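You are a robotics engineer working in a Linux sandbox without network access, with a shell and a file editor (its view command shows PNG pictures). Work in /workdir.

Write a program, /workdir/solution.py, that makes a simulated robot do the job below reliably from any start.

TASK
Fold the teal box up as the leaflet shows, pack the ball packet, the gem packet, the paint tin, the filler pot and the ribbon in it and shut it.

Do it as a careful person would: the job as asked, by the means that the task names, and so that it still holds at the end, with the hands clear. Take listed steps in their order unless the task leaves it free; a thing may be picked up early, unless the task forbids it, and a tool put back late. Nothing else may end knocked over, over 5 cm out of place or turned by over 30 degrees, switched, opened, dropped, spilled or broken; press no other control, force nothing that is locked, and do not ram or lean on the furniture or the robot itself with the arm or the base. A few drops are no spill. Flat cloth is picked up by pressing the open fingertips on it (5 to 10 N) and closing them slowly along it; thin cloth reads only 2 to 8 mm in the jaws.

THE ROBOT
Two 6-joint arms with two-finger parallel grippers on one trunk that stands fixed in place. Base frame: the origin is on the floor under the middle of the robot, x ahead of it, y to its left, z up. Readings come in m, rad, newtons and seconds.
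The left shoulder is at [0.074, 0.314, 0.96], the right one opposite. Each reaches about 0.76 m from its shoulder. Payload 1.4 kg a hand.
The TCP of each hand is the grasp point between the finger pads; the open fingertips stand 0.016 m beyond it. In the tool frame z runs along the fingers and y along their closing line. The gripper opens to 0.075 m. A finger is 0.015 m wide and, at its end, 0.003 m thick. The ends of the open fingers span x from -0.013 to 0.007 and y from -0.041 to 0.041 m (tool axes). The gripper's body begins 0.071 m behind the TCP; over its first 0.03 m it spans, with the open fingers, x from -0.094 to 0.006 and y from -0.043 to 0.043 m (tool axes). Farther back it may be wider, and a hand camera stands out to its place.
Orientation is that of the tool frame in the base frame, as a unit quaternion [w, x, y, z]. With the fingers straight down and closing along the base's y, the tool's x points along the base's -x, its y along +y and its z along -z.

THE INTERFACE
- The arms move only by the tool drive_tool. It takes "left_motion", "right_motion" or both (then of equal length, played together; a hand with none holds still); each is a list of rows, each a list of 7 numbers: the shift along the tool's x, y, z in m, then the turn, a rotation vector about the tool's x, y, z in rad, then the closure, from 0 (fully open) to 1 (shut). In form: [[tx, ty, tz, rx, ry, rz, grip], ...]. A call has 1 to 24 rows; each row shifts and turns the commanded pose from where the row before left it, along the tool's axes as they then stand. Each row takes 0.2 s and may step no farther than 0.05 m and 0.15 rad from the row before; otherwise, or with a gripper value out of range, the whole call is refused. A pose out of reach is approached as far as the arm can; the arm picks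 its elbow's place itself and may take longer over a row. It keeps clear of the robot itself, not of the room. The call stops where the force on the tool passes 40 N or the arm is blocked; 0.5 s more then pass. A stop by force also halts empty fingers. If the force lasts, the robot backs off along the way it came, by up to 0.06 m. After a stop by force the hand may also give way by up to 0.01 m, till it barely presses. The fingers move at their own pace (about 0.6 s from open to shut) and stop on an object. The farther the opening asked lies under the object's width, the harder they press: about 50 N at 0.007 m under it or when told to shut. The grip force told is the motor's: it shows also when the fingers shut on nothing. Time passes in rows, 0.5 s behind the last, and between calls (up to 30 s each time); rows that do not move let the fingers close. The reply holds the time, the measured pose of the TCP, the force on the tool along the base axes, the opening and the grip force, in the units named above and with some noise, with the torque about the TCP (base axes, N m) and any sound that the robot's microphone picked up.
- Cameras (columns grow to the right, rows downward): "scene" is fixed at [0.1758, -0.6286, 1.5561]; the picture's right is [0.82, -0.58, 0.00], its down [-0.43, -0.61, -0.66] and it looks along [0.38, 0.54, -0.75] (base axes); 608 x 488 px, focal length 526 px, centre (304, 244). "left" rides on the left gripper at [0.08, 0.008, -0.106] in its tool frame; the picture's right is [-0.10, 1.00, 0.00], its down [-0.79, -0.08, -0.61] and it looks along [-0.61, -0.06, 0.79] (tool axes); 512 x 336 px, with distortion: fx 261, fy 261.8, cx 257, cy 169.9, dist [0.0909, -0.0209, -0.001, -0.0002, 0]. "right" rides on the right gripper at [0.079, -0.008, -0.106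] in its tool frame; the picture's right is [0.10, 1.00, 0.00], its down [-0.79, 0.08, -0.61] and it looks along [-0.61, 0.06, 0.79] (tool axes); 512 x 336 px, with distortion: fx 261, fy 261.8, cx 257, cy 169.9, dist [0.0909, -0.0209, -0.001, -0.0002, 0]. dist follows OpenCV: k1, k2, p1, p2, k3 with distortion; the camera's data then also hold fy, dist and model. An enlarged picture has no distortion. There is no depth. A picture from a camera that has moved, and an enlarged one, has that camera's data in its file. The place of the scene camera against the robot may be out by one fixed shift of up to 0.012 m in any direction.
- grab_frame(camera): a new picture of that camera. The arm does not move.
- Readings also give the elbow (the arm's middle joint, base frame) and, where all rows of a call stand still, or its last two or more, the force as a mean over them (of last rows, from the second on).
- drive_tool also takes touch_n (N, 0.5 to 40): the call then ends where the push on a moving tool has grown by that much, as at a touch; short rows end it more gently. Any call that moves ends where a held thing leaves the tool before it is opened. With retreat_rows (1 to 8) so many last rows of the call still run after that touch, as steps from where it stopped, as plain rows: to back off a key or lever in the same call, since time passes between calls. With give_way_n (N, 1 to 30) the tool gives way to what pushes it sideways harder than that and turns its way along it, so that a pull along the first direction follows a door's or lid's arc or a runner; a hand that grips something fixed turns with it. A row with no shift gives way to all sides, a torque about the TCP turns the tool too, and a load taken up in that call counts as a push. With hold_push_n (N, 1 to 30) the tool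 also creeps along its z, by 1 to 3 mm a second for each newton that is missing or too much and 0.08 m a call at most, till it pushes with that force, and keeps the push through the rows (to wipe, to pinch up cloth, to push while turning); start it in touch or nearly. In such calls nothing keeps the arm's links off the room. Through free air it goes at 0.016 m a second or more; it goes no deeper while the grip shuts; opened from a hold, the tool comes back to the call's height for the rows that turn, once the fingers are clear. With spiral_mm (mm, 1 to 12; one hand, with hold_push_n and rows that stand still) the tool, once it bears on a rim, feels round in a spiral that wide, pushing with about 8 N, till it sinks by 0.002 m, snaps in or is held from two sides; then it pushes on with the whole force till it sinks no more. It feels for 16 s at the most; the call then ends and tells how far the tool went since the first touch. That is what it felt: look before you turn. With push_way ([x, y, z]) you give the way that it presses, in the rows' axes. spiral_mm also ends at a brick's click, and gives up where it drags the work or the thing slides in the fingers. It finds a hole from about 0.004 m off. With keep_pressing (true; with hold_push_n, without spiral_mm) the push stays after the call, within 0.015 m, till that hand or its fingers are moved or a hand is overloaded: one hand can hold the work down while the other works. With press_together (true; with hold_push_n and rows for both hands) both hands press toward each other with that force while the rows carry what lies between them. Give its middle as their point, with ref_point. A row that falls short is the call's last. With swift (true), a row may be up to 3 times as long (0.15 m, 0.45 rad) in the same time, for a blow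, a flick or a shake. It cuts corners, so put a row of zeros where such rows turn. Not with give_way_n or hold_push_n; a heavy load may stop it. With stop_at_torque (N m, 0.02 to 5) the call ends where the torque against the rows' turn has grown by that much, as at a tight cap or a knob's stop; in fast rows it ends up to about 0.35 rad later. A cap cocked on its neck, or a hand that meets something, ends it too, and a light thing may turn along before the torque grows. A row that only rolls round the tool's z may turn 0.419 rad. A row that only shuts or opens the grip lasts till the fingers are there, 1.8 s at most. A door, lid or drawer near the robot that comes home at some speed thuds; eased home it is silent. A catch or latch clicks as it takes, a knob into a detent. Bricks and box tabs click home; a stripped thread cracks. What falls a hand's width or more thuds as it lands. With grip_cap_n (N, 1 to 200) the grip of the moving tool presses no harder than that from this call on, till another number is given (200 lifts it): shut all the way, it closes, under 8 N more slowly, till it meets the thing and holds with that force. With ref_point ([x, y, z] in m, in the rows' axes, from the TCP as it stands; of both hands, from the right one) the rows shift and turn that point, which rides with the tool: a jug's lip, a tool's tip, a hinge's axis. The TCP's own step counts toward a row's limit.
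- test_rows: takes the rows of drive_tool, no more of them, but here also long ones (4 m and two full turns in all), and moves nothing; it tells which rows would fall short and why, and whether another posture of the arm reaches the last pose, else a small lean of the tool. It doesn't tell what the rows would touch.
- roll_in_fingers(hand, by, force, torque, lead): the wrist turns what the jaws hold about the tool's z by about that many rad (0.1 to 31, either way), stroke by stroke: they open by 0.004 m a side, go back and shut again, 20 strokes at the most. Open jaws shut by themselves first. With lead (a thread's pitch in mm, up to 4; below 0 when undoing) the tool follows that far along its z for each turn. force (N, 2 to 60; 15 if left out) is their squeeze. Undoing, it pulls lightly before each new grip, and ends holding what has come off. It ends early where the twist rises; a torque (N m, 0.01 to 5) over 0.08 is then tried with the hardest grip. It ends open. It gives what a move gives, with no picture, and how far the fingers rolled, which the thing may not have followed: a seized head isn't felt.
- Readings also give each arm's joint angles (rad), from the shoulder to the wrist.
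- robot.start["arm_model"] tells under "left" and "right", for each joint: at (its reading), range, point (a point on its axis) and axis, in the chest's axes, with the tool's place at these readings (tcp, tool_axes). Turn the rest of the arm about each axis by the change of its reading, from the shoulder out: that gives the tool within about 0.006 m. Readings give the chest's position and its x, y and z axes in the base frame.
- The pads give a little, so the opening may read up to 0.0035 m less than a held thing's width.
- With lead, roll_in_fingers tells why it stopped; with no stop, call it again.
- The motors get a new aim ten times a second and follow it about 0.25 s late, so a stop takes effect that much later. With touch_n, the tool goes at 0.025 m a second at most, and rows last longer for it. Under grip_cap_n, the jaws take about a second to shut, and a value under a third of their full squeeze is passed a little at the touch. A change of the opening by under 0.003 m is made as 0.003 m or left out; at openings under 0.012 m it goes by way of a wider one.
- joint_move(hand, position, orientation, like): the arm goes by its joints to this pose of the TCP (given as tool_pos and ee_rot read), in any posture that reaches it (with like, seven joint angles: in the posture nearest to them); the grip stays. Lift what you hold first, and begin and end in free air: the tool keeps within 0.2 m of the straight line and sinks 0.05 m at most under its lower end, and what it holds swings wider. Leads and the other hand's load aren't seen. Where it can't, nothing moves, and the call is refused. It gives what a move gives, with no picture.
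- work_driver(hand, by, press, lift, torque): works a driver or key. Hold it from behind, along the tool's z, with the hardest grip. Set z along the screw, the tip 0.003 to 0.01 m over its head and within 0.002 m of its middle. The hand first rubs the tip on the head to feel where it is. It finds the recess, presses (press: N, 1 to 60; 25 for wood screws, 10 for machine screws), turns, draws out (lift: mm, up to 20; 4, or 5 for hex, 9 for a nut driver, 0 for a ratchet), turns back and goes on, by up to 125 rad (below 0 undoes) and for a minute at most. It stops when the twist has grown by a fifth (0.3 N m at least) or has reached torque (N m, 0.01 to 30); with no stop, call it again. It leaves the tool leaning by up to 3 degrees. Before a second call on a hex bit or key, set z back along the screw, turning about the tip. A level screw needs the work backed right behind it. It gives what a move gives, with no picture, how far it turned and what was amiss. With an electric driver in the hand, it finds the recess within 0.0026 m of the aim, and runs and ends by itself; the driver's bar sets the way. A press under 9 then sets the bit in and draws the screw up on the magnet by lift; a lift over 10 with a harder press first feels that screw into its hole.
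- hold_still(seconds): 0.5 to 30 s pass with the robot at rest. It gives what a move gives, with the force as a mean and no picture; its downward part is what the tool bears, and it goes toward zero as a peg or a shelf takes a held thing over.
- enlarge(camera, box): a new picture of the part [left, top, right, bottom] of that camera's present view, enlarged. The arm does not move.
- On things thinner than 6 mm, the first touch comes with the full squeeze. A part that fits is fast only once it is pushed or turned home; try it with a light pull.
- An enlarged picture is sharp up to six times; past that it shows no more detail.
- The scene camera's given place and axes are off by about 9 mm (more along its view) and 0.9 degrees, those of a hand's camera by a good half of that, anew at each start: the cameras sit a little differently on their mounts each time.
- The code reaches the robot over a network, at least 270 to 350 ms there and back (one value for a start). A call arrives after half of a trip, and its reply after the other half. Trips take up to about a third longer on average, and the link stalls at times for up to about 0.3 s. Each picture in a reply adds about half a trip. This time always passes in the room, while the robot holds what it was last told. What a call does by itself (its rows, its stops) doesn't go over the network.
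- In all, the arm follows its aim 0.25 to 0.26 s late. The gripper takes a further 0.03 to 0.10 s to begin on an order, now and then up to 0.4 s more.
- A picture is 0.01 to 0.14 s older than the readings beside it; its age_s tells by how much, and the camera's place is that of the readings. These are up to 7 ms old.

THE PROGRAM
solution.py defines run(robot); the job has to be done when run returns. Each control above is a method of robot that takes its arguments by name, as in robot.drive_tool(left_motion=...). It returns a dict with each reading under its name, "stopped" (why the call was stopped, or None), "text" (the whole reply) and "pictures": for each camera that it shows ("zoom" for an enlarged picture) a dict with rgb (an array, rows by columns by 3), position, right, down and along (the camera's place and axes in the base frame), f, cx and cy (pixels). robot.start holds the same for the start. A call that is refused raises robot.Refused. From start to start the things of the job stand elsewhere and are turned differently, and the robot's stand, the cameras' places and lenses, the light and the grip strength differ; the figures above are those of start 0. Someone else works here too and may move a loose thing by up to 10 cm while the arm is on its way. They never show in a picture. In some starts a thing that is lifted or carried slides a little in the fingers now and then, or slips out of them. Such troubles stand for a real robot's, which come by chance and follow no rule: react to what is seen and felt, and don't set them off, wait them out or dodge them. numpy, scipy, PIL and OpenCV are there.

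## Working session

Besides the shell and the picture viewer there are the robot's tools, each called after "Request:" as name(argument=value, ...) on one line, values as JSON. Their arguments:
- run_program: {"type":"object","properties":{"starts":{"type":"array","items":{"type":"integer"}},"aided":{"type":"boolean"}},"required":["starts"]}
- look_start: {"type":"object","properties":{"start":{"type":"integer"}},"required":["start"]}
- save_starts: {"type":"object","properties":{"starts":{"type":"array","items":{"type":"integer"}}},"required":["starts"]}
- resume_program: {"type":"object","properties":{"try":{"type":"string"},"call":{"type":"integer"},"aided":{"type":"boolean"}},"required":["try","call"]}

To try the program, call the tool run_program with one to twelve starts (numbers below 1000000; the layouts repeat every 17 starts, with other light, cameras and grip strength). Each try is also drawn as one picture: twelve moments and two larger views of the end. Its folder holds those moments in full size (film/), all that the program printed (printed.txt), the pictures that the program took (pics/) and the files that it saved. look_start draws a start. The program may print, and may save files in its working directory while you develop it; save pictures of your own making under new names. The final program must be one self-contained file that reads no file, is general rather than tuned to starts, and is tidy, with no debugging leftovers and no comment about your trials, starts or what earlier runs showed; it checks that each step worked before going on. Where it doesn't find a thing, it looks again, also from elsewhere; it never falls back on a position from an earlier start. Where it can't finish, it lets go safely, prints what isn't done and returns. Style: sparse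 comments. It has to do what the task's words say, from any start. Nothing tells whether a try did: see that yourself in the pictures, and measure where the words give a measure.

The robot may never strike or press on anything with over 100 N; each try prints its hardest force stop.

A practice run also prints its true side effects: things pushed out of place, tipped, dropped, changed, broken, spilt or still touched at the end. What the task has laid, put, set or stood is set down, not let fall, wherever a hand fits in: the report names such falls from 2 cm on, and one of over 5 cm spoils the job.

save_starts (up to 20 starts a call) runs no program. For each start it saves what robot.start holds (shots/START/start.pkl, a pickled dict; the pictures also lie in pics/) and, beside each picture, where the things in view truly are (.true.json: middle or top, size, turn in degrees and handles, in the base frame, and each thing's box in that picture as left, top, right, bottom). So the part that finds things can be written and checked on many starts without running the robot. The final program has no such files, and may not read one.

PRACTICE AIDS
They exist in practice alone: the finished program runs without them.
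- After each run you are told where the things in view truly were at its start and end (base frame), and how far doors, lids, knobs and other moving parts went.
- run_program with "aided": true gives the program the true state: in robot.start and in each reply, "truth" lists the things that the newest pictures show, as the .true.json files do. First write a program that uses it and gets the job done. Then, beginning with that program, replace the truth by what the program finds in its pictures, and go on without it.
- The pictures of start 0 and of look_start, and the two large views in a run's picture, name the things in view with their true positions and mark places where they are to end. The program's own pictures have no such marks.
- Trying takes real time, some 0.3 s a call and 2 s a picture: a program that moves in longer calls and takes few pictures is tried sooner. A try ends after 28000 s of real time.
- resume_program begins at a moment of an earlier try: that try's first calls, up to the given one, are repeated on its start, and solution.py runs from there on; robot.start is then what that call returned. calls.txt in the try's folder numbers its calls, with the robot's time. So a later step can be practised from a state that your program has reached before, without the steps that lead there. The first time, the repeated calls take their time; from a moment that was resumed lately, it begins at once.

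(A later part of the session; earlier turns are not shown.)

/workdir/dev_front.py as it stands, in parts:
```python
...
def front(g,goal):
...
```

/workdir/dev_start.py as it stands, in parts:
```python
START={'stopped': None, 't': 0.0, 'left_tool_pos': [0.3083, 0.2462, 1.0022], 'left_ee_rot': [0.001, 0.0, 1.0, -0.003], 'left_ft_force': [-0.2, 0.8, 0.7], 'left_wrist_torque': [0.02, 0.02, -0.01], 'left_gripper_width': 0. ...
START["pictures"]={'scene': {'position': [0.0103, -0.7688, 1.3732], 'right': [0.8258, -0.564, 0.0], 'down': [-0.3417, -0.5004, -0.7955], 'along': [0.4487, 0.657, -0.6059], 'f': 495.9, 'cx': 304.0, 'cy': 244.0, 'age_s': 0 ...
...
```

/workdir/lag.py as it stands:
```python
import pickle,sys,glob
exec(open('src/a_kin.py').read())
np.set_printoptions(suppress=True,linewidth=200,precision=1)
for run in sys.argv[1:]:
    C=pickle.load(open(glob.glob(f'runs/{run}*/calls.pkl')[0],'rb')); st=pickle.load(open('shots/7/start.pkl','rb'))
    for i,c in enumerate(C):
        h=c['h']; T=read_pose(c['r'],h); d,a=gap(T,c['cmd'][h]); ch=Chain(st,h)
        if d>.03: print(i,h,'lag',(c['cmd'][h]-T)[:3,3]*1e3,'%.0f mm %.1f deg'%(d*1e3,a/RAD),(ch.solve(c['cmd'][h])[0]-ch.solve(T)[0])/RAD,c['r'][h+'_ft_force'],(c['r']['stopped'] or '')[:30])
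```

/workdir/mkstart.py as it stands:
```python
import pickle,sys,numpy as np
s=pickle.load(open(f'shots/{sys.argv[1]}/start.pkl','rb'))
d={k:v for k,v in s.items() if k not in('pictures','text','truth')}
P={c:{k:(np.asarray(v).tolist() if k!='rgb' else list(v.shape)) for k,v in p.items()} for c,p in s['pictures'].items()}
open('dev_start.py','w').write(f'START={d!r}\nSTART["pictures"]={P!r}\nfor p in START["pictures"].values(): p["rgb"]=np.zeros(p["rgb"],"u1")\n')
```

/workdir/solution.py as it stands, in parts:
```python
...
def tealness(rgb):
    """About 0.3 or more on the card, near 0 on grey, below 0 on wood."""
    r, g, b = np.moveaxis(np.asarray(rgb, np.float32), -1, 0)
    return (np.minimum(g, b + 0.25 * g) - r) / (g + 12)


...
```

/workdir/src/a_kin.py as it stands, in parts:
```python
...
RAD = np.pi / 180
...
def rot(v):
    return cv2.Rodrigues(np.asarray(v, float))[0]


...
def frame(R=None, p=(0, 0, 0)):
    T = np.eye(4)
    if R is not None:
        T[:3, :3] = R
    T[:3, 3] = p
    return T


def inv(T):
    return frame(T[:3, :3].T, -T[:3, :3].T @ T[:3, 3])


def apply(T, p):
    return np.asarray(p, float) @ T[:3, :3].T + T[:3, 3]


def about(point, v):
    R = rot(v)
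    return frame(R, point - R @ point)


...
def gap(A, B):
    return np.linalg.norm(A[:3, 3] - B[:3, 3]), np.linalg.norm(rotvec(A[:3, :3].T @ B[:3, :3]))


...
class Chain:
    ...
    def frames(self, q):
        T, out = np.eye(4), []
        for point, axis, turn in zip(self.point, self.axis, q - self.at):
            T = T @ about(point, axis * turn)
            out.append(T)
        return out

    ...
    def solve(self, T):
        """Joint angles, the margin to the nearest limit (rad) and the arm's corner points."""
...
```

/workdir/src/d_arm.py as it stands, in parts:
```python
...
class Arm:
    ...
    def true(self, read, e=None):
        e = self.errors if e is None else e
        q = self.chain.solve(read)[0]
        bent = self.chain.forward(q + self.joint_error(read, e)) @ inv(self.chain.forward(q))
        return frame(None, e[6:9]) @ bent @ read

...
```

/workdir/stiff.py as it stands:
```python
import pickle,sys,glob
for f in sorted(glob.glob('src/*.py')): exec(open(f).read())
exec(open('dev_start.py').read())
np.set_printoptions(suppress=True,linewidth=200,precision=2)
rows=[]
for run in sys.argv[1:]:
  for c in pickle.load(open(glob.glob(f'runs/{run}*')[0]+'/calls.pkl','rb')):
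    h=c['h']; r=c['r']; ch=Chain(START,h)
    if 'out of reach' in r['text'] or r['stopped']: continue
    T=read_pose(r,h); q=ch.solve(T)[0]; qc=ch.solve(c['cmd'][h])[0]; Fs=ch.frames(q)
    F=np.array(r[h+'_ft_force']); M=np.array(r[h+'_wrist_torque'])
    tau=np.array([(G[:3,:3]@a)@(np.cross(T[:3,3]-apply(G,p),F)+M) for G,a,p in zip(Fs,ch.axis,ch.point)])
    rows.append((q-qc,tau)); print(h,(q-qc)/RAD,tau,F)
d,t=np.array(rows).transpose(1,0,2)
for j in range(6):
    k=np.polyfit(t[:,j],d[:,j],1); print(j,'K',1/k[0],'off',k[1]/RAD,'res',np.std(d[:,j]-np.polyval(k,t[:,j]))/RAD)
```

View /workdir/pics/t.png

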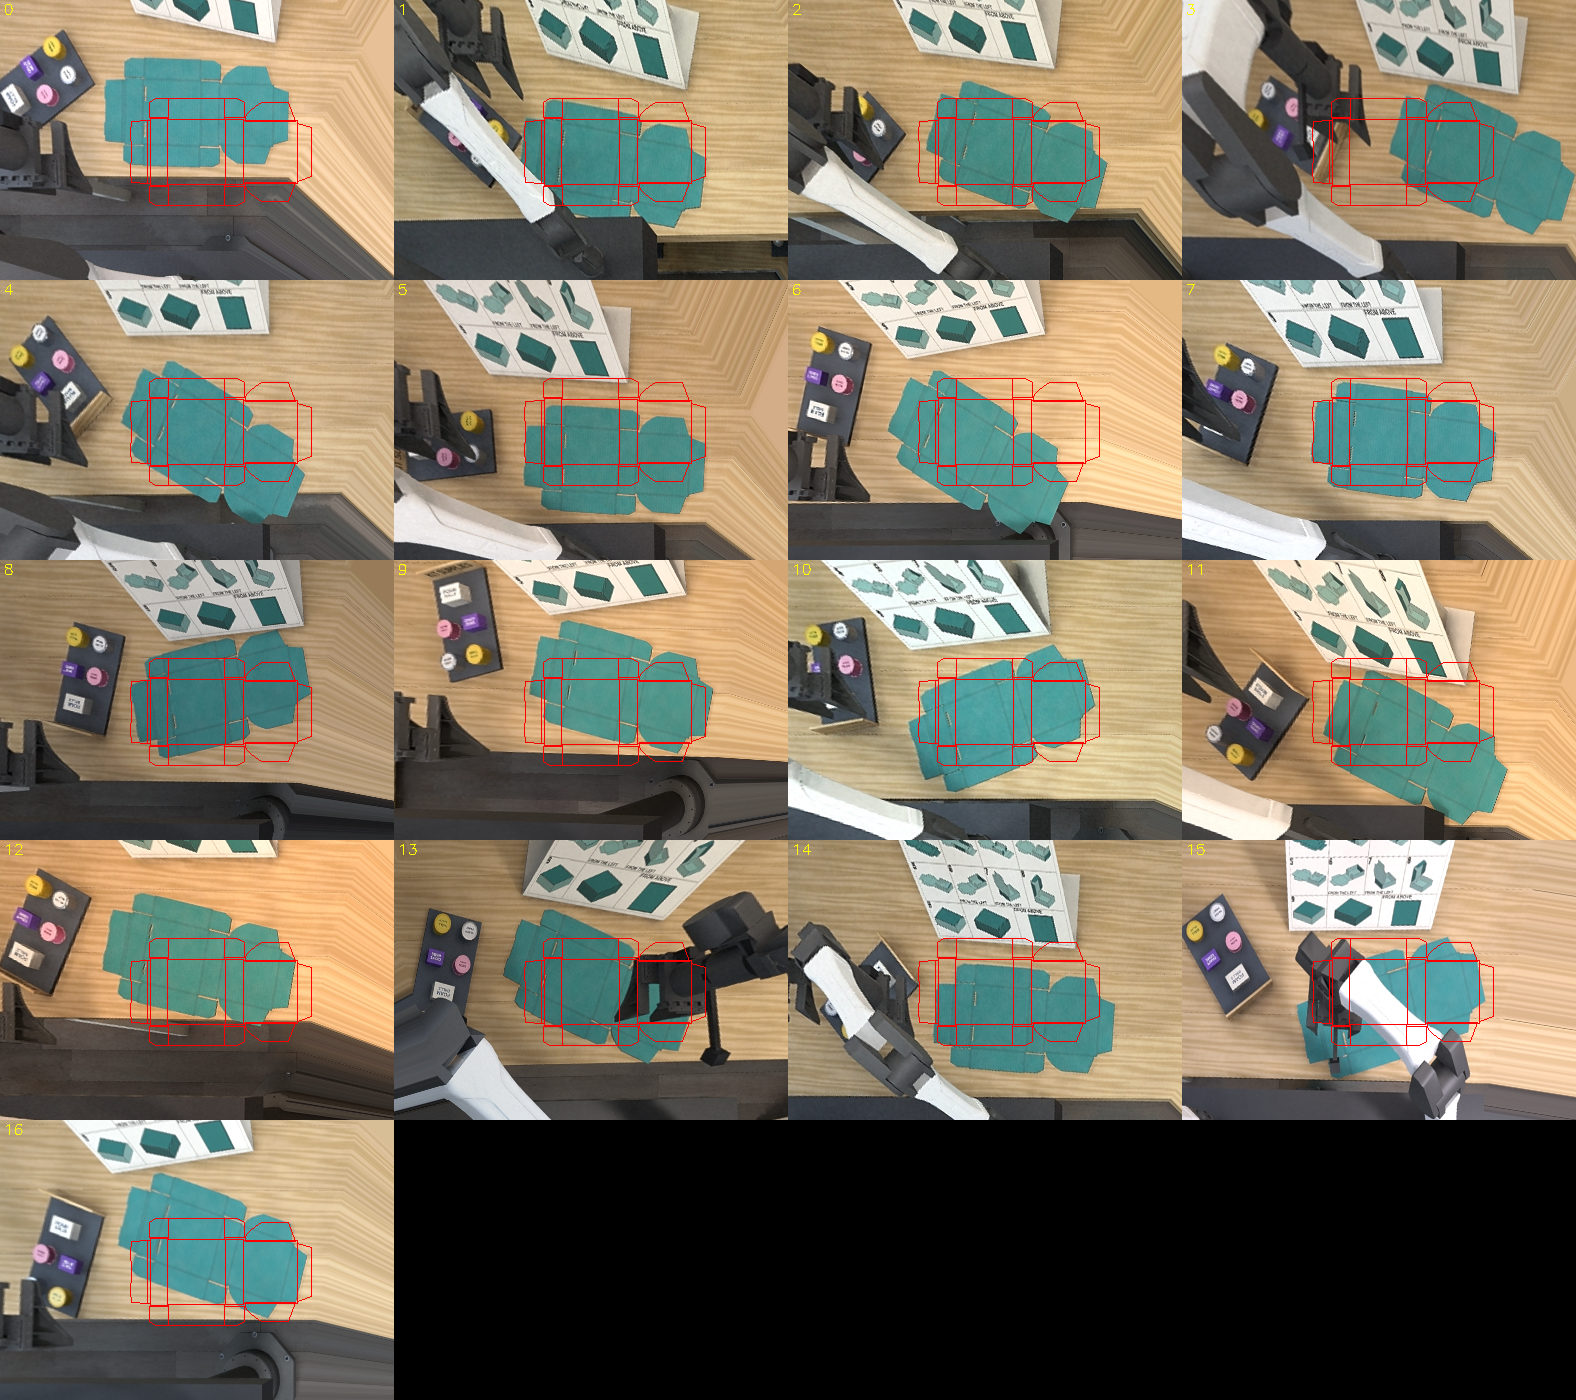

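```bash
cd /workdir; mkdir -p old; cp -r src old/src1; mv cal0.py cal1.py cal2.py fit0.py lag.py lag2.py outline.py ortho.py rect2.py rectleaf.py stiff.py mkstart.py dev_*.py exp.py old/; cp old/dev_start.py .; cat fitcol.py | head -40; mv fitcol.py old/
cat > src/b_box.py <<'E'


TABLE = 0.740
CARD = 0.0028


def mirrored(points):
    return [(-x, y) for x, y in points[::-1]]


def build_panels():
    """name: (parent, hinge point, hinge axis, outline) in the flat blank; x to the far side, y to the front."""
    def whole(half):
        return half + mirrored(half)

    ear = [(85.6, 83.5), (133, 83.5), (133, 122.5), (123.2, 142.3), (85.6, 142.3)]
    wing = [(76.5, -295), (122.7, -276.2), (122.7, -193.5), (114, -176.3), (104.3, -162), (95.4, -152.1),
            (86, -146.3), (76.5, -145)]
    table = {
        "base": (None, (0, 0), X, whole([(81.5, -86.5), (81.5, 86.5)])),
        "front": ("base", (0, 86.5), X, whole([(83, 86.5), (83, 139.7)])),
        "top": ("front", (0, 139.7), X, whole([(78.8, 139.7), (78.5, 146.5)])),
        "inner": ("top", (0, 146.5), X, whole([(78.5, 146.5), (75.5, 196.5)])),
        "back": ("base", (0, -86.5), -X, whole([(81.7, -139.7), (81.7, -86.5)])),
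        "lid": ("back", (0, -139.7), -X, whole([(78.2, -302.4), (78.2, -139.7)])),
        "flap": ("lid", (0, -302.4), -X, whole([(60.7, -345.3), (72.5, -302.4)])),
    }
    for side, s in SIDES.items():
        flip = list if s > 0 else mirrored
        table[side] = ("base", (81.5 * s, 0), -s * Y, flip([(81.5, -83.5), (134.8, -83.5), (134.8, 83.5), (81.5, 83.5)]))
        table[side + " front ear"] = (side, (0, 83.5), X, flip(ear))
        table[side + " back ear"] = (side, (0, -83.5), -X, flip([(x, -y) for x, y in ear[::-1]]))
        table[side + " wing"] = ("lid", (76.5 * s, 0), -s * Y, flip(wing))
        table[side + " tab"] = ("inner", (0, 196.5), X, flip([(27, 196.5), (63, 196.5), (60, 199.5), (30, 199.5)]))
    return {name: (parent, np.r_[hinge, 0] / 1000, axis, np.array(outline) / 1000)
            for name, (parent, hinge, axis, outline) in table.items()}


def lineage(name):
    return [name] + lineage(PANELS[name][0]) if name else []


def walls(outline):
    """Outward normals and offsets of a convex outline's edges."""
    d = np.roll(outline, -1, 0) - outline
    normal = np.c_[d[:, 1], -d[:, 0]] / np.linalg.norm(d, axis=1)[:, None]
    return normal, (normal * outline).sum(1)


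def beyond(outline, points):
    normal, offset = walls(outline)
    return (points[..., :2] @ normal.T - offset).max(-1)


def build_rim(step=0.005):
    """Each panel as a slab of planes (flagged where they show teal), and points along the edges of its faces."""
    slabs, rows = [], []
    for i, (name, (parent, _, _, outline)) in enumerate(PANELS.items()):
        kin = [PANELS[n][3] for n in NAMES if n == parent or PANELS[n][0] == name]
        planes = [(0, 0, 1, CARD / 2, 1), (0, 0, -1, CARD / 2, 1)]
        for a, b, normal, offset in zip(outline, np.roll(outline, -1, 0), *walls(outline)):
            length = np.linalg.norm(b - a)
            count = max(1, int(length / step))
            points = a + np.outer((np.arange(count) + 0.5) / count, b - a)
            joined = np.min([beyond(k, points + 0.001 * normal) for k in kin], 0) < 0
            planes.append((*normal, 0, offset, joined.mean() > 0.6))
            rows += [(i, *p, z, *(b - a) / length, 0) for p in points for z in (CARD / 2, -CARD / 2) if length > 0.008]
        slabs.append(np.array(planes, float))
    rows = np.array(rows)
    return slabs, rows[:, 0].astype(int), rows[:, 1:4], rows[:, 4:7]


SIDES = {"near": -1, "far": 1}
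PANELS = build_panels()
NAMES = list(PANELS)
CREASES = [n for n in NAMES[1:] if not n.endswith("tab")]
SWINGS = np.array([[crease in lineage(name) for crease in CREASES] for name in NAMES])
SLABS, RIM_PANEL, RIM_AT, RIM_WAY = build_rim()


def lying(x, y, yaw):
    return frame(rot(Z * yaw), [x, y, TABLE + CARD / 2])


class Box:
    """Where the base lies and how far each crease is folded (degrees)."""

    def __init__(self, pose, fold=None):
        self.pose = pose
        self.fold = dict.fromkeys(NAMES[1:], 0.0) | (fold or {})
        self.frames = {"base": pose}
        for name in NAMES[1:]:
            parent, hinge, axis, _ = PANELS[name]
            self.frames[name] = self.frames[parent] @ about(hinge, axis * self.fold[name] * RAD)

    @property
    def spot(self):
        return self.pose[0, 3], self.pose[1, 3], np.arctan2(self.pose[1, 0], self.pose[0, 0])

    def folded(self, fold):
        return Box(self.pose, self.fold | fold)

    def moved(self, pose):
        return Box(pose, self.fold)

    def hit(self, eye, rays):
        """How far along each ray the card is met, and whether it shows teal there."""
        depth, teal = np.full(len(rays), np.inf), np.zeros(len(rays), bool)
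        for name, planes in zip(NAMES, SLABS):
            back = inv(self.frames[name])
            slope = rays @ (planes[:, :3] @ back[:3, :3]).T + 1e-12
            t = (planes[:, 3] - planes[:, :3] @ apply(back, eye)) / slope
            entries = np.where(slope < 0, t, -np.inf)
            enter = entries.max(1)
            met = (enter < np.where(slope > 0, t, np.inf).min(1)) & (enter > 0) & (enter < depth)
            depth[met], teal[met] = enter[met], planes[entries[met].argmax(1), 4] > 0
        return depth, teal
E
cat > src/c_see.py <<'E'


class View:
    """A picture freed of its lens's distortion; read is where the camera was read to be, pose where it is."""

    def __init__(self, picture):
        u, _, vt = np.linalg.svd(np.column_stack([picture["right"], picture["down"], picture["along"]]))
        self.read = self.pose = frame(u @ vt, picture["position"])
        self.f = np.array([picture["f"], picture.get("fy", picture["f"])])
        self.centre = np.array([picture["cx"], picture["cy"]]) - 0.5
        K = np.array([[self.f[0], 0, self.centre[0]], [0, self.f[1], self.centre[1]], [0, 0, 1]])
        rgb = np.asarray(picture["rgb"], np.float32)
        self.size = np.array(rgb.shape[1::-1])
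        maps = cv2.initUndistortRectifyMap(K, np.array(picture.get("dist", np.zeros(5)), float), None, K,
                                           rgb.shape[1::-1], cv2.CV_32FC1)
        self.valid = cv2.erode(cv2.remap(np.ones(rgb.shape[:2], np.float32), *maps, cv2.INTER_NEAREST),
                               np.ones((5, 5)), borderValue=0)
        self.rgb = cv2.GaussianBlur(cv2.remap(rgb, *maps, cv2.INTER_CUBIC).clip(0, 255), (0, 0), 0.6)
        self.teal = tealness(self.rgb)

    @property
    def eye(self):
        return self.pose[:3, 3]

    def project(self, points):
        c = apply(inv(self.pose), points)
        return np.where(c[..., 2:] > 0.02, c[..., :2] / np.maximum(c[..., 2:], 0.02) * self.f + self.centre, -1e3)

    def rays(self, uv):
        n = (uv - self.centre) / self.f
        return np.concatenate([n, np.ones_like(n[..., :1])], -1) @ self.pose[:3, :3].T

    def holds(self, uv):
        return sample(self.valid, uv) > 0.99

    def gradient(self, points, normal):
        """How a shift of each point moves its picture along the normal (px per m)."""
        c = apply(inv(self.pose), points)
        n = normal * self.f
        return np.c_[n, -(n * c[:, :2]).sum(1) / c[:, 2]] / c[:, 2:] @ self.pose[:3, :3].T


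def sample(image, uv):
    if uv.size == 0:
        return np.zeros(uv.shape[:-1] + image.shape[2:], np.float32)
    grid = uv.astype(np.float32).reshape(len(uv), -1, 2)
    return cv2.remap(image, grid, None, cv2.INTER_LINEAR).reshape(uv.shape[:-1] + image.shape[2:])


def tealness(rgb):
    """About 0.3 or more on the card, near 0 on grey, below 0 on wood."""
    r, g, b = np.moveaxis(rgb, -1, 0)
    return (np.minimum(g, b + 0.25 * g) - r) / (g + 12)


class Rim:
    """The points of the card's edges where a view should pass from teal to something else."""

    def __init__(self, box, view, panels=NAMES, width=1.0):
        chosen = np.isin(RIM_PANEL, [NAMES.index(n) for n in panels])
        panel = RIM_PANEL[chosen]
        F = np.array(list(box.frames.values()))[panel]
        at = np.einsum("nij,nj->ni", F[:, :3, :3], RIM_AT[chosen]) + F[:, :3, 3]
        uv = view.project(at)
        along = view.project(at + 0.001 * np.einsum("nij,nj->ni", F[:, :3, :3], RIM_WAY[chosen])) - uv
        length = np.linalg.norm(along, axis=1)
        keep = view.holds(uv) & (length > 0.1)
        panel, at, uv = panel[keep], at[keep], uv[keep]
        normal = along[keep, ::-1] * [1, -1] / length[keep, None]
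        steps = np.array([-2.5 * width, -0.3, 0.3, 1.3 * width])
        steps = np.r_[steps, -steps[[3, 0]]]
        depth, teal = box.hit(view.eye, view.rays(uv + normal * steps[:, None, None]).reshape(-1, 3))
        depth, teal = depth.reshape(6, -1), teal.reshape(6, -1)
        bare = depth[1:3].min(0) > (at - view.eye) @ view.pose[:3, 2] - 0.005
        falls = teal[0] & teal[1] & ~teal[2] & ~teal[3]
        rises = teal[5] & teal[2] & ~teal[1] & ~teal[4]
        keep = bare & (falls | rises)
        self.panel, self.at, self.uv = panel[keep], at[keep], uv[keep]
        self.normal = (normal * np.where(falls, 1, -1)[:, None])[keep]

    def score(self, view):
        inner, outer = (sample(view.teal, self.uv + k * self.normal) for k in (-2.5, 1.3))
        return np.where(np.abs(inner) < 0.1, -0.02, np.clip(inner.clip(None, 0.45) - outer, 0, 0.3) - 0.12).sum()

    def offsets(self, view, reach):
        """How far along its normal each point's nearest edge lies; nan where there is none."""
        steps = np.arange(-reach - 3, reach + 3.1, 0.5)
        uv = self.uv[:, None] + self.normal[:, None] * steps[:, None]
        rgb = sample(view.rgb, uv)
        green, teal = rgb[..., 1] - rgb[..., 0], tealness(rgb)
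        drop = green[:, 3:-7] - green[:, 7:-3]
        before, peak, after = drop[:, :-2], drop[:, 1:-1], drop[:, 2:]
        inner, outer = teal[:, 2:-10], np.minimum(teal[:, 9:-3], teal[:, 11:-1])
        good = (peak >= before) & (peak > after) & (peak > 3) & (inner > 0.16) & (outer < 0.65 * inner - 0.02)
        good &= view.holds(uv[:, 6:-6])
        place = steps[6:-6] + 0.25 * (before - after) / np.minimum(before - 2 * peak + after, -1e-3)
        place = np.where(good, place, np.inf)
        best = place[np.arange(len(place)), np.abs(place).argmin(1)]
        return np.where(np.isfinite(best), best, np.nan)


LYING = np.array([0.03, 0.03, 0.002, 0.008, 0.008, 0.2])
LOOSE = np.array([0.05, 0.05, 0.05, 0.2, 0.2, 0.2])


class Fit:
    """The box fitted to the edges in a view; slack tells how many degrees each crease may be off."""

    def __init__(self, box, view, slack=None, play=LYING, reaches=(12, 8, 5, 3, 2, 2), panels=NAMES):
        spread = np.r_[play, [(slack or {}).get(n, 1.0) * RAD for n in CREASES]]
        total = np.zeros(len(spread))
        self.box, self.count, self.share = box, 0, 0.0
        for reach in reaches:
            rim = Rim(box, view, panels)
            off = rim.offsets(view, reach)
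            found = np.isfinite(off)
            if found.sum() < 20:
                return
            at, g, off = rim.at[found], view.gradient(rim.at[found], rim.normal[found]), off[found]
            hinges = [(apply(box.frames[n], PANELS[n][1]), box.frames[n][:3, :3] @ PANELS[n][2]) for n in CREASES]
            swing = np.column_stack([np.cross(at - point, g) @ axis for point, axis in hinges])
            J = np.c_[g, np.cross(at - box.pose[:3, 3], g), swing * SWINGS[rim.panel[found]]]
            scale, step = max(0.5, reach / 4), np.zeros(len(spread))
            for _ in range(5):
                weight = 0.3 / scale ** 2 / (1 + ((off - J @ step) / scale) ** 2) ** 2
                info = J.T @ (J * weight[:, None]) + np.diag(spread ** -2)
                step = np.linalg.solve(info, J.T @ (weight * off) - total / spread ** 2)
            total += step
            pose = frame(rot(step[3:6]) @ box.pose[:3, :3], box.pose[:3, 3] + step[:3])
            box = Box(pose, {n: box.fold[n] + turn / RAD for n, turn in zip(CREASES, step[6:])})
        met = np.zeros(len(found), bool)
        met[found] = np.abs(off - J @ step) < 1.2
        shown = met | (np.abs(sample(view.teal, rim.uv - 2.5 * rim.normal)) > 0.1)
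        self.box, self.count, self.share = box, met.sum(), met.sum() / shown.sum()
        self.doubt = np.sqrt(np.diag(np.linalg.inv(info)))
        self.panel, self.met = rim.panel[shown], met[shown]

    @property
    def good(self):
        return self.count > 60 and self.share > 0.6 and self.doubt[:2].max() < 0.003

    def shows(self, crease):
        """Whether the edges of this panel are where the fit has them."""
        met = self.met[self.panel == NAMES.index(crease)]
        return met.sum() >= 6 and met.mean() > 0.5 and self.doubt[6 + CREASES.index(crease)] < 3 * RAD


def swung(box, view, crease, low, high):
    """The box with this crease at the angle that suits the view best."""
    panels = [n for n in NAMES if crease in lineage(n)]
    boxes = [box.folded({crease: angle}) for angle in np.arange(low, high + 1, 2.0)]
    return max(boxes, key=lambda b: Rim(b, view, panels).score(view))


def guesses(box, view, span, turn, count=5):
    """Poses on the table near the box's own at which its outline suits the view."""
    step = max(0.006, span / 14)
    zoom = view.f[0] / np.linalg.norm(view.eye - box.pose[:3, 3])
    rim = Rim(box, view, width=5 * zoom / 500)
    if len(rim.at) < 20:
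        return []
    pick = np.linspace(0, len(rim.at) - 1, 120).astype(int)
    at, across = rim.at[pick], view.rays(rim.normal[pick] + view.centre) - view.pose[:3, 2]
    across *= 0.8 * step / np.linalg.norm(across, axis=1)[:, None]
    teal = cv2.GaussianBlur((view.teal.clip(0.05, 0.3) - 0.05) * view.valid, (0, 0), 0.5 * step * zoom)
    shifts = np.array([(x, y, 0) for x in np.arange(-span, span + 1e-6, step) for y in np.arange(-span, span + 1e-6, step)])
    scored = []
    for yaw in np.arange(-turn, turn + 1e-6, step / 0.2):
        T = about(box.pose[:3, 3], Z * yaw)
        inner, outer = (view.project(apply(T, at + k * across) + shifts[:, None]) for k in (-1, 1))
        score = ((sample(teal, inner) - sample(teal, outer)) * view.holds(outer)).sum(1)
        scored += [(score[i], frame(None, shifts[i]) @ T @ box.pose) for i in np.argsort(-score)[:3]]
    poses = []
    for _, pose in sorted(scored, key=lambda s: -s[0]):
        if all(gap(pose, p)[0] > 2.5 * step or gap(pose, p)[1] > 12 * step for p in poses):
            poses.append(pose)
    return poses[:count]


def find_box(box, view, unsure=None, play=LYING, span=0.13, turn=0.6):
    """Fits the box near where it was, else farther off; unsure gives the range of creases that have moved."""
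    unsure = unsure or {}
    settled = [n for n in NAMES if not set(lineage(n)) & set(unsure)]

    def attempt(pose):
        fit = Fit(box.moved(pose), view, None, play, panels=settled)
        found = fit.box if fit.count > 30 else box.moved(pose)
        for crease, (low, high) in unsure.items():
            found = swung(found, view, crease, low, high)
        return Fit(found, view, dict.fromkeys(unsure, 8), play, (4, 3, 2, 2)) if unsure else fit

    fits = [attempt(box.pose)]
    for reach, swing in ((0.03, 0.15), (span, turn)):
        if fits[0].good and fits[0].share > 0.8:
            break
        fits += [attempt(pose) for pose in guesses(box, view, reach, swing, 3)]
        fits.sort(key=lambda f: -f.count * f.share)
    return fits[0]
E
cat > tlib.py <<'E'
import pickle,sys,glob,time,json
for f in sorted(glob.glob('/workdir/src/*.py')): exec(open(f).read())
np.set_printoptions(suppress=True,linewidth=200,precision=1)
def overlay(view,box,k=2,gamma=.7):
    im=cv2.resize((255*(view.rgb/255)**gamma).astype('u1'),None,fx=k,fy=k,interpolation=cv2.INTER_CUBIC)
    if box is not None:
        r=Rim(box,view); off=r.offsets(view,2)
        for p,o in zip(r.uv,off): cv2.circle(im,tuple(((p+.5)*k).astype(int)),1,(255,255,0) if abs(o)<1.2 else (255,0,0),-1)
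    return im
def sheet(T,C=3,name='t'):
    H=max(t.shape[0] for t in T); W=max(t.shape[1] for t in T)
    T=[np.pad(t,((0,H-t.shape[0]),(0,W-t.shape[1]),(0,0))) for t in T]; C=min(C,len(T))
    while len(T)%C: T.append(T[0]*0)
    cv2.imwrite(f'/workdir/pics/{name}.png',np.vstack([np.hstack(T[i:i+C]) for i in range(0,len(T),C)])[:,:,::-1])
def shot_truth(s):
    T={}
    for f in glob.glob(f'/workdir/shots/{s}/pics/*.true.json'):
        d=json.load(open(f))
        for t in (d if isinstance(d,list) else d['things']): T[t['name']]=t
    return T
E
cat > /tmp/t1.py <<'E'
exec(open('/workdir/tlib.py').read())
for s in range(17):
    st=pickle.load(open(f'shots/{s}/start.pkl','rb')); v=View(st['pictures']['scene']); b=shot_truth(s).get('teal box')
    t=time.time(); f=find_box(Box(lying(.43,-.25,0)),v,span=.25,turn=.8)
    x,y,a=f.box.spot
    print(s,f.good,f.count,round(f.share,2),b and np.array([(x-b['centre'][0])*1e3,(y-b['centre'][1])*1e3,a/RAD-(b['yaw']%360-180)]),round(time.time()-t,1))
E
python3 /tmp/t1.py
```

```text
import pickle,re,numpy as np
exec(open('src/a_kin.py').read())
np.set_printoptions(precision=3,suppress=True,linewidth=160)
st=pickle.load(open('shots/7/start.pkl','rb')); ch={h:Chain(st,h) for h in('left','right')}
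print(ch['right'].wrist,ch['right'].links)
P=pickle.load(open('runs/044_start7/probe.pkl','rb'))
body=[];arms=[]
for k,A,B,t in P:
    if k=='body':
        m=re.search(r"row 2 \(row 2: the arm would meet the robot's body; short by ([\d.]+) m",t)
        if m: body.append(frame(None,[float(m[1]),0,0])@B)
    else:
        m=re.findall(r"(\w+) hand would fall short: row 2 \(row 2: the arm would meet the other arm; short by ([\d.]+) m",t)
        if len(m)==2: arms.append({'left':frame(None,[0,float(m[0][1]),0])@B['left'],'right':frame(None,[0,-float(m[1][1]),0])@B['right']})
print(len(body),len(arms))
def pts(h,T):
    s,e,k,w=ch[h].solve(T)[2]
    sg=1 if h=='left' else -1
    L=[(0,0,0),(-.012,0,-.035),(-.05,0,-.05),(-.012,.035,-.085),(-.012,-.035,-.085),(-.075,.035,-.085),(-.075,-.035,-.085),(-.044,0,-.125),(.08,.008*sg,-.106),(.03,0,-.125)]
    return np.vstack([apply(T,np.array(L)),w,(w+k)/2,k,[k+(e-k)*f for f in(.2,.4,.6,.8,1)]])
G=np.array([0,1,1,2,2,2,2,3,4,5,6,7,8,9,9,9,9,9]); names='tip finger body motor cam boom wrist mid knuckle fore'.split()
r0=np.array([.03,.035,.025,.035,.02,.01,.035,.04,.04,.035])
PB=np.array([pts('right',T) for T in body]); PA=np.array([[pts(h,T[h]) for h in('left','right')] for T in arms])
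D=np.linalg.norm(PA[:,0,:,None]-PA[:,1,None],axis=-1)
def res(p,full=0):
    r=p[:10][G]; x,z0,z1=p[10:]
    d=np.hypot(np.maximum(PB[...,0]-x,0),np.maximum(np.maximum(PB[...,2]-z1,z0-PB[...,2]),0))-r
    a=D-r[:,None]-r[None]
    if full: return d,a
    return np.r_[d.min(1),a.reshape(len(a),-1).min(1),(p[:10]-r0)*.1]
f=least_squares(res,np.r_[r0,.13,.85,.9],loss='soft_l1',f_scale=.004); print(dict(zip(names,f.x.round(3))),f.x[10:])
d,a=res(f.x,1); dm=d.min(1); am=a.reshape(len(a),-1).min(1)
print(np.percentile(dm,[0,5,25,50,75,95,100]),np.percentile(am,[0,5,25,50,75,95,100]))
print(np.bincount(G[d.argmin(1)]))
for i in np.argsort(-dm)[:6]: print(dm[i].round(3),names[G[d[i].argmin()]],body[i][:3,3],body[i][:3,2],body[i][:3,0])
for i in np.argsort(-am)[:8]: j=np.unravel_index(a[i].argmin(),a[i].shape); print(am[i].round(3),names[G[j[0]]],names[G[j[1]]])
0 True 375 0.99 [12.6  4.6  0.1] 1.5
1 True 276 0.91 [13.4 13.1  1.4] 0.8
2 True 262 0.73 [-22.9 -23.6   0.2] 1.6
3 True 403 0.99 [ -0.6 -40.8  -0.8] 1.8
4 True 567 0.98 [20.1 12.8  1. ] 1.7
5 True 364 0.95 [-2.4  1.8  1.1] 1.6
6 True 469 0.99 [-4.3  5.1  0.5] 1.7
7 True 358 0.98 [  2.6 -11.9   0.4] 0.9
8 False 145 0.43 [ -2.1 -29.4  -0.5] 1.5
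9 True 531 0.99 [ 17.5 -13.8  -0.7] 1.7
10 True 341 0.99 [6.8 0.7 0.5] 1.6
11 True 482 0.96 [-5.9  8.5  0.1] 1.6
12 True 476 0.99 [ 5.  -4.1 -0. ] 1.7
13 True 310 0.94 [-5.9 -6.1  0.9] 1.9
14 True 268 0.78 [-40.4 -12.8  -0.2] 1.6
15 True 340 0.91 [  2.5 -19.5  -1.2] 1.6
16 True 573 0.99 [ 6.  -8.  -0.6] 1.7
```

```bash
cd /workdir; for r in 036 037 040 041 042; do echo "== $r"; awk '/^@quiet/{f=1} f' runs/${r}_start7/solution.py | cut -c1-250; done; cut -c1-200 runs/041_start7/out.txt; (cd old; cp fitcol.py /tmp/fc.py; cd ..; python3 /tmp/fc.py | head -4)
```

```text
== 036
@quiet
def run(robot):
    g=Rig(robot); g.snap('scene')
    hold(g,'left',[-.03,.17],[0,-.45,-.9],[-1,.5,0])
    ear(g,'far','back')
    ear(g,'near','back')
    ear(g,'far','front')
    unhold(g,'left'); hold(g,'left',[.05,.18],[0,-.5,-.86],[-1,.3,0])
    ear(g,'near','front')
== 037
@quiet
def run(robot):
    g=Rig(robot); g.snap('scene')
    g.want['left']=g.pose('left'); unhold(g,'left')
    g.move('right',frame(None,[0,-.1,.02])@g.want['right'])
    hold(g,'left',[-.05,.18],[.2,-.45,-.9],[-1,.5,0])
    ear(g,'far','front',tilt=0,lead=20,goal=148,rho=.048)
    unhold(g,'left')
    g.move('right',frame(aim(-Z,-X),[.38,-.3,.9]))
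    for i in range(2): pinch(g,'inner',0,-X,138,h='left',lean=22)
    g.zoom(apply(g.box().pose,[0,.1,0]),.14)
== 040
@quiet
def run(robot):
    g=Rig(robot); g.snap('scene')
    roll_over(g)
== 041
@quiet
def run(robot):
    g=Rig(robot); g.snap('scene'); h='left'; B=g.box().pose
    R=B[:3,:3]@aim(-Z,-Y*.0-X)
    def T(z): return tipT(R,apply(B,[-.01,.081,z]),[-.003,0,TIP])
    g.move(h,T(.08),grip=1); g.move(h,T(.062),fix=2); g.move(h,T(.052),v=.03); allsay(g,'on',h)
    for f in (5,10,20,30):
        g.move(h,[T(.055)]*2,F=-f*Z); allsay(g,'f%d'%f,h)
    g.move(h,T(.055)); g.move(h,T(.12)); allsay(g,'up',h)
    h='right'; P=g.pose(h); g.move(h,P,grip=.6); g.move(h,P@frame(None,[0,0,-.07]))
    g.move('left',frame(aim(-Z,-X),[.35,.2,.9]))
    g.move(h,frame(aim(B[:3,:3]@[0,.2,-1],-B[:3,1]),apply(B,[0,-.02,.085]))); g.snap('right'); g.snap('right',box=[130,30,380,230]); allsay(g,'end',h)
== 042
@quiet
def run(robot):
    g=Rig(robot); g.snap('scene'); h='right'
    g.move(h,frame(aim(-Z,-X),[.36,-.1,.9])); g.move(h,frame(aim(-Z,-X),[.3,-.45,.95])); g.snap('right'); g.snap('scene')
    g.r=robot.hold_still(seconds=.5); g.upd(g.r); print(g.seen)
    for name,al,cam in(('flap',0,-X),('far wing',-.235,-Y),('near wing',-.235,-Y)):
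      for i in range(6):
        if pinch(g,name,al,cam,158,hold=6)>84: break
  on #6 left err [ 0.1 -1.5 -2.5] w 0.0 39.5 [0.7, -0.1, 1.7] [0.39, -0.093, 0.742] -173.0 0 {'top': 74.4, 'inner': 104.5, 'near': 89.8, 'front': 89.7, 'near front ear': 89.6, 'far front ear': 89.6, '
  f5 #7 left err [-0.1 -1.5  0.6] w 0.0 39.1 [-1.1, 1.3, 3.8] [0.39, -0.093, 0.742] -173.0 0 {'top': 77.9, 'inner': 101.1, 'front': 89.6, 'near': 89.8, 'near front ear': 89.6, 'far front ear': 89.6, '
  ! heard: click, click
  f10 #8 left err [-1.5 -2.5 17. ] w 0.0 39.3 [1.2, -2.0, 3.3] [0.39, -0.092, 0.742] -172.0 0 {'top': 81.1, 'inner': 98.0, 'front': 89.5, 'near': 89.7, 'near front ear': 89.6, 'far front ear': 89.6, '
  f20 #9 left err [-0.5 -3.6 37.4] w 0.0 39.3 [-0.5, -3.9, 7.1] [0.388, -0.087, 0.742] -171.0 0 {'inner': 98.0, 'front': 89.5, 'top': 81.1, 'near front ear': 89.6, 'near': 89.6, 'far front ear': 89.7,
  f30 #10 left err [-0.  -4.1 43.8] w 0.0 39.0 [-0.5, -5.3, 6.7] [0.388, -0.085, 0.742] -171.0 0 {'inner': 98.0, 'front': 89.5, 'top': 81.1, 'near front ear': 89.6, 'near': 89.5, 'far front ear': 89.7
  up #12 left err [ 0.9 -1.2  9. ] w 0.0 39.0 [-2.1, 0.7, -2.2] [0.388, -0.086, 0.742] -171.0 0 {'near': 89.5, 'top': 81.1, 'inner': 98.0, 'front': 89.5, 'near front ear': 89.6, 'far front ear': 89.7,
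  end #18 right err [-0.7  0.2 -1. ] w 30.2 0.2 [-6.0, -3.0, -0.2] [0.388, -0.086, 0.742] -172.0 0 {'far': 88.7, 'near': 89.5, 'top': 81.1, 'inner': 98.0, 'front': 89.5, 'far front ear': 89.7, 'near f
[-0.044  0.    -0.166] [np.float64(0.26401554878453654), np.float64(0.2522434538298269), np.float64(0.07407079668553607)]
195 113
{'tip': np.float64(0.024), 'finger': np.float64(0.017), 'body': np.float64(0.015), 'motor': np.float64(0.032), 'cam': np.float64(0.004), 'boom': np.float64(-0.031), 'wrist': np.float64(0.035), 'mid': np.float64(0.072), 'knuckle': np.float64(0.031), 'fore': np.float64(0.06)} [0.175 0.821 0.896]
[-0.054 -0.024 -0.009 -0.003  0.006  0.022  0.074] [-0.046 -0.02  -0.007  0.001  0.017  0.046  0.058]
```

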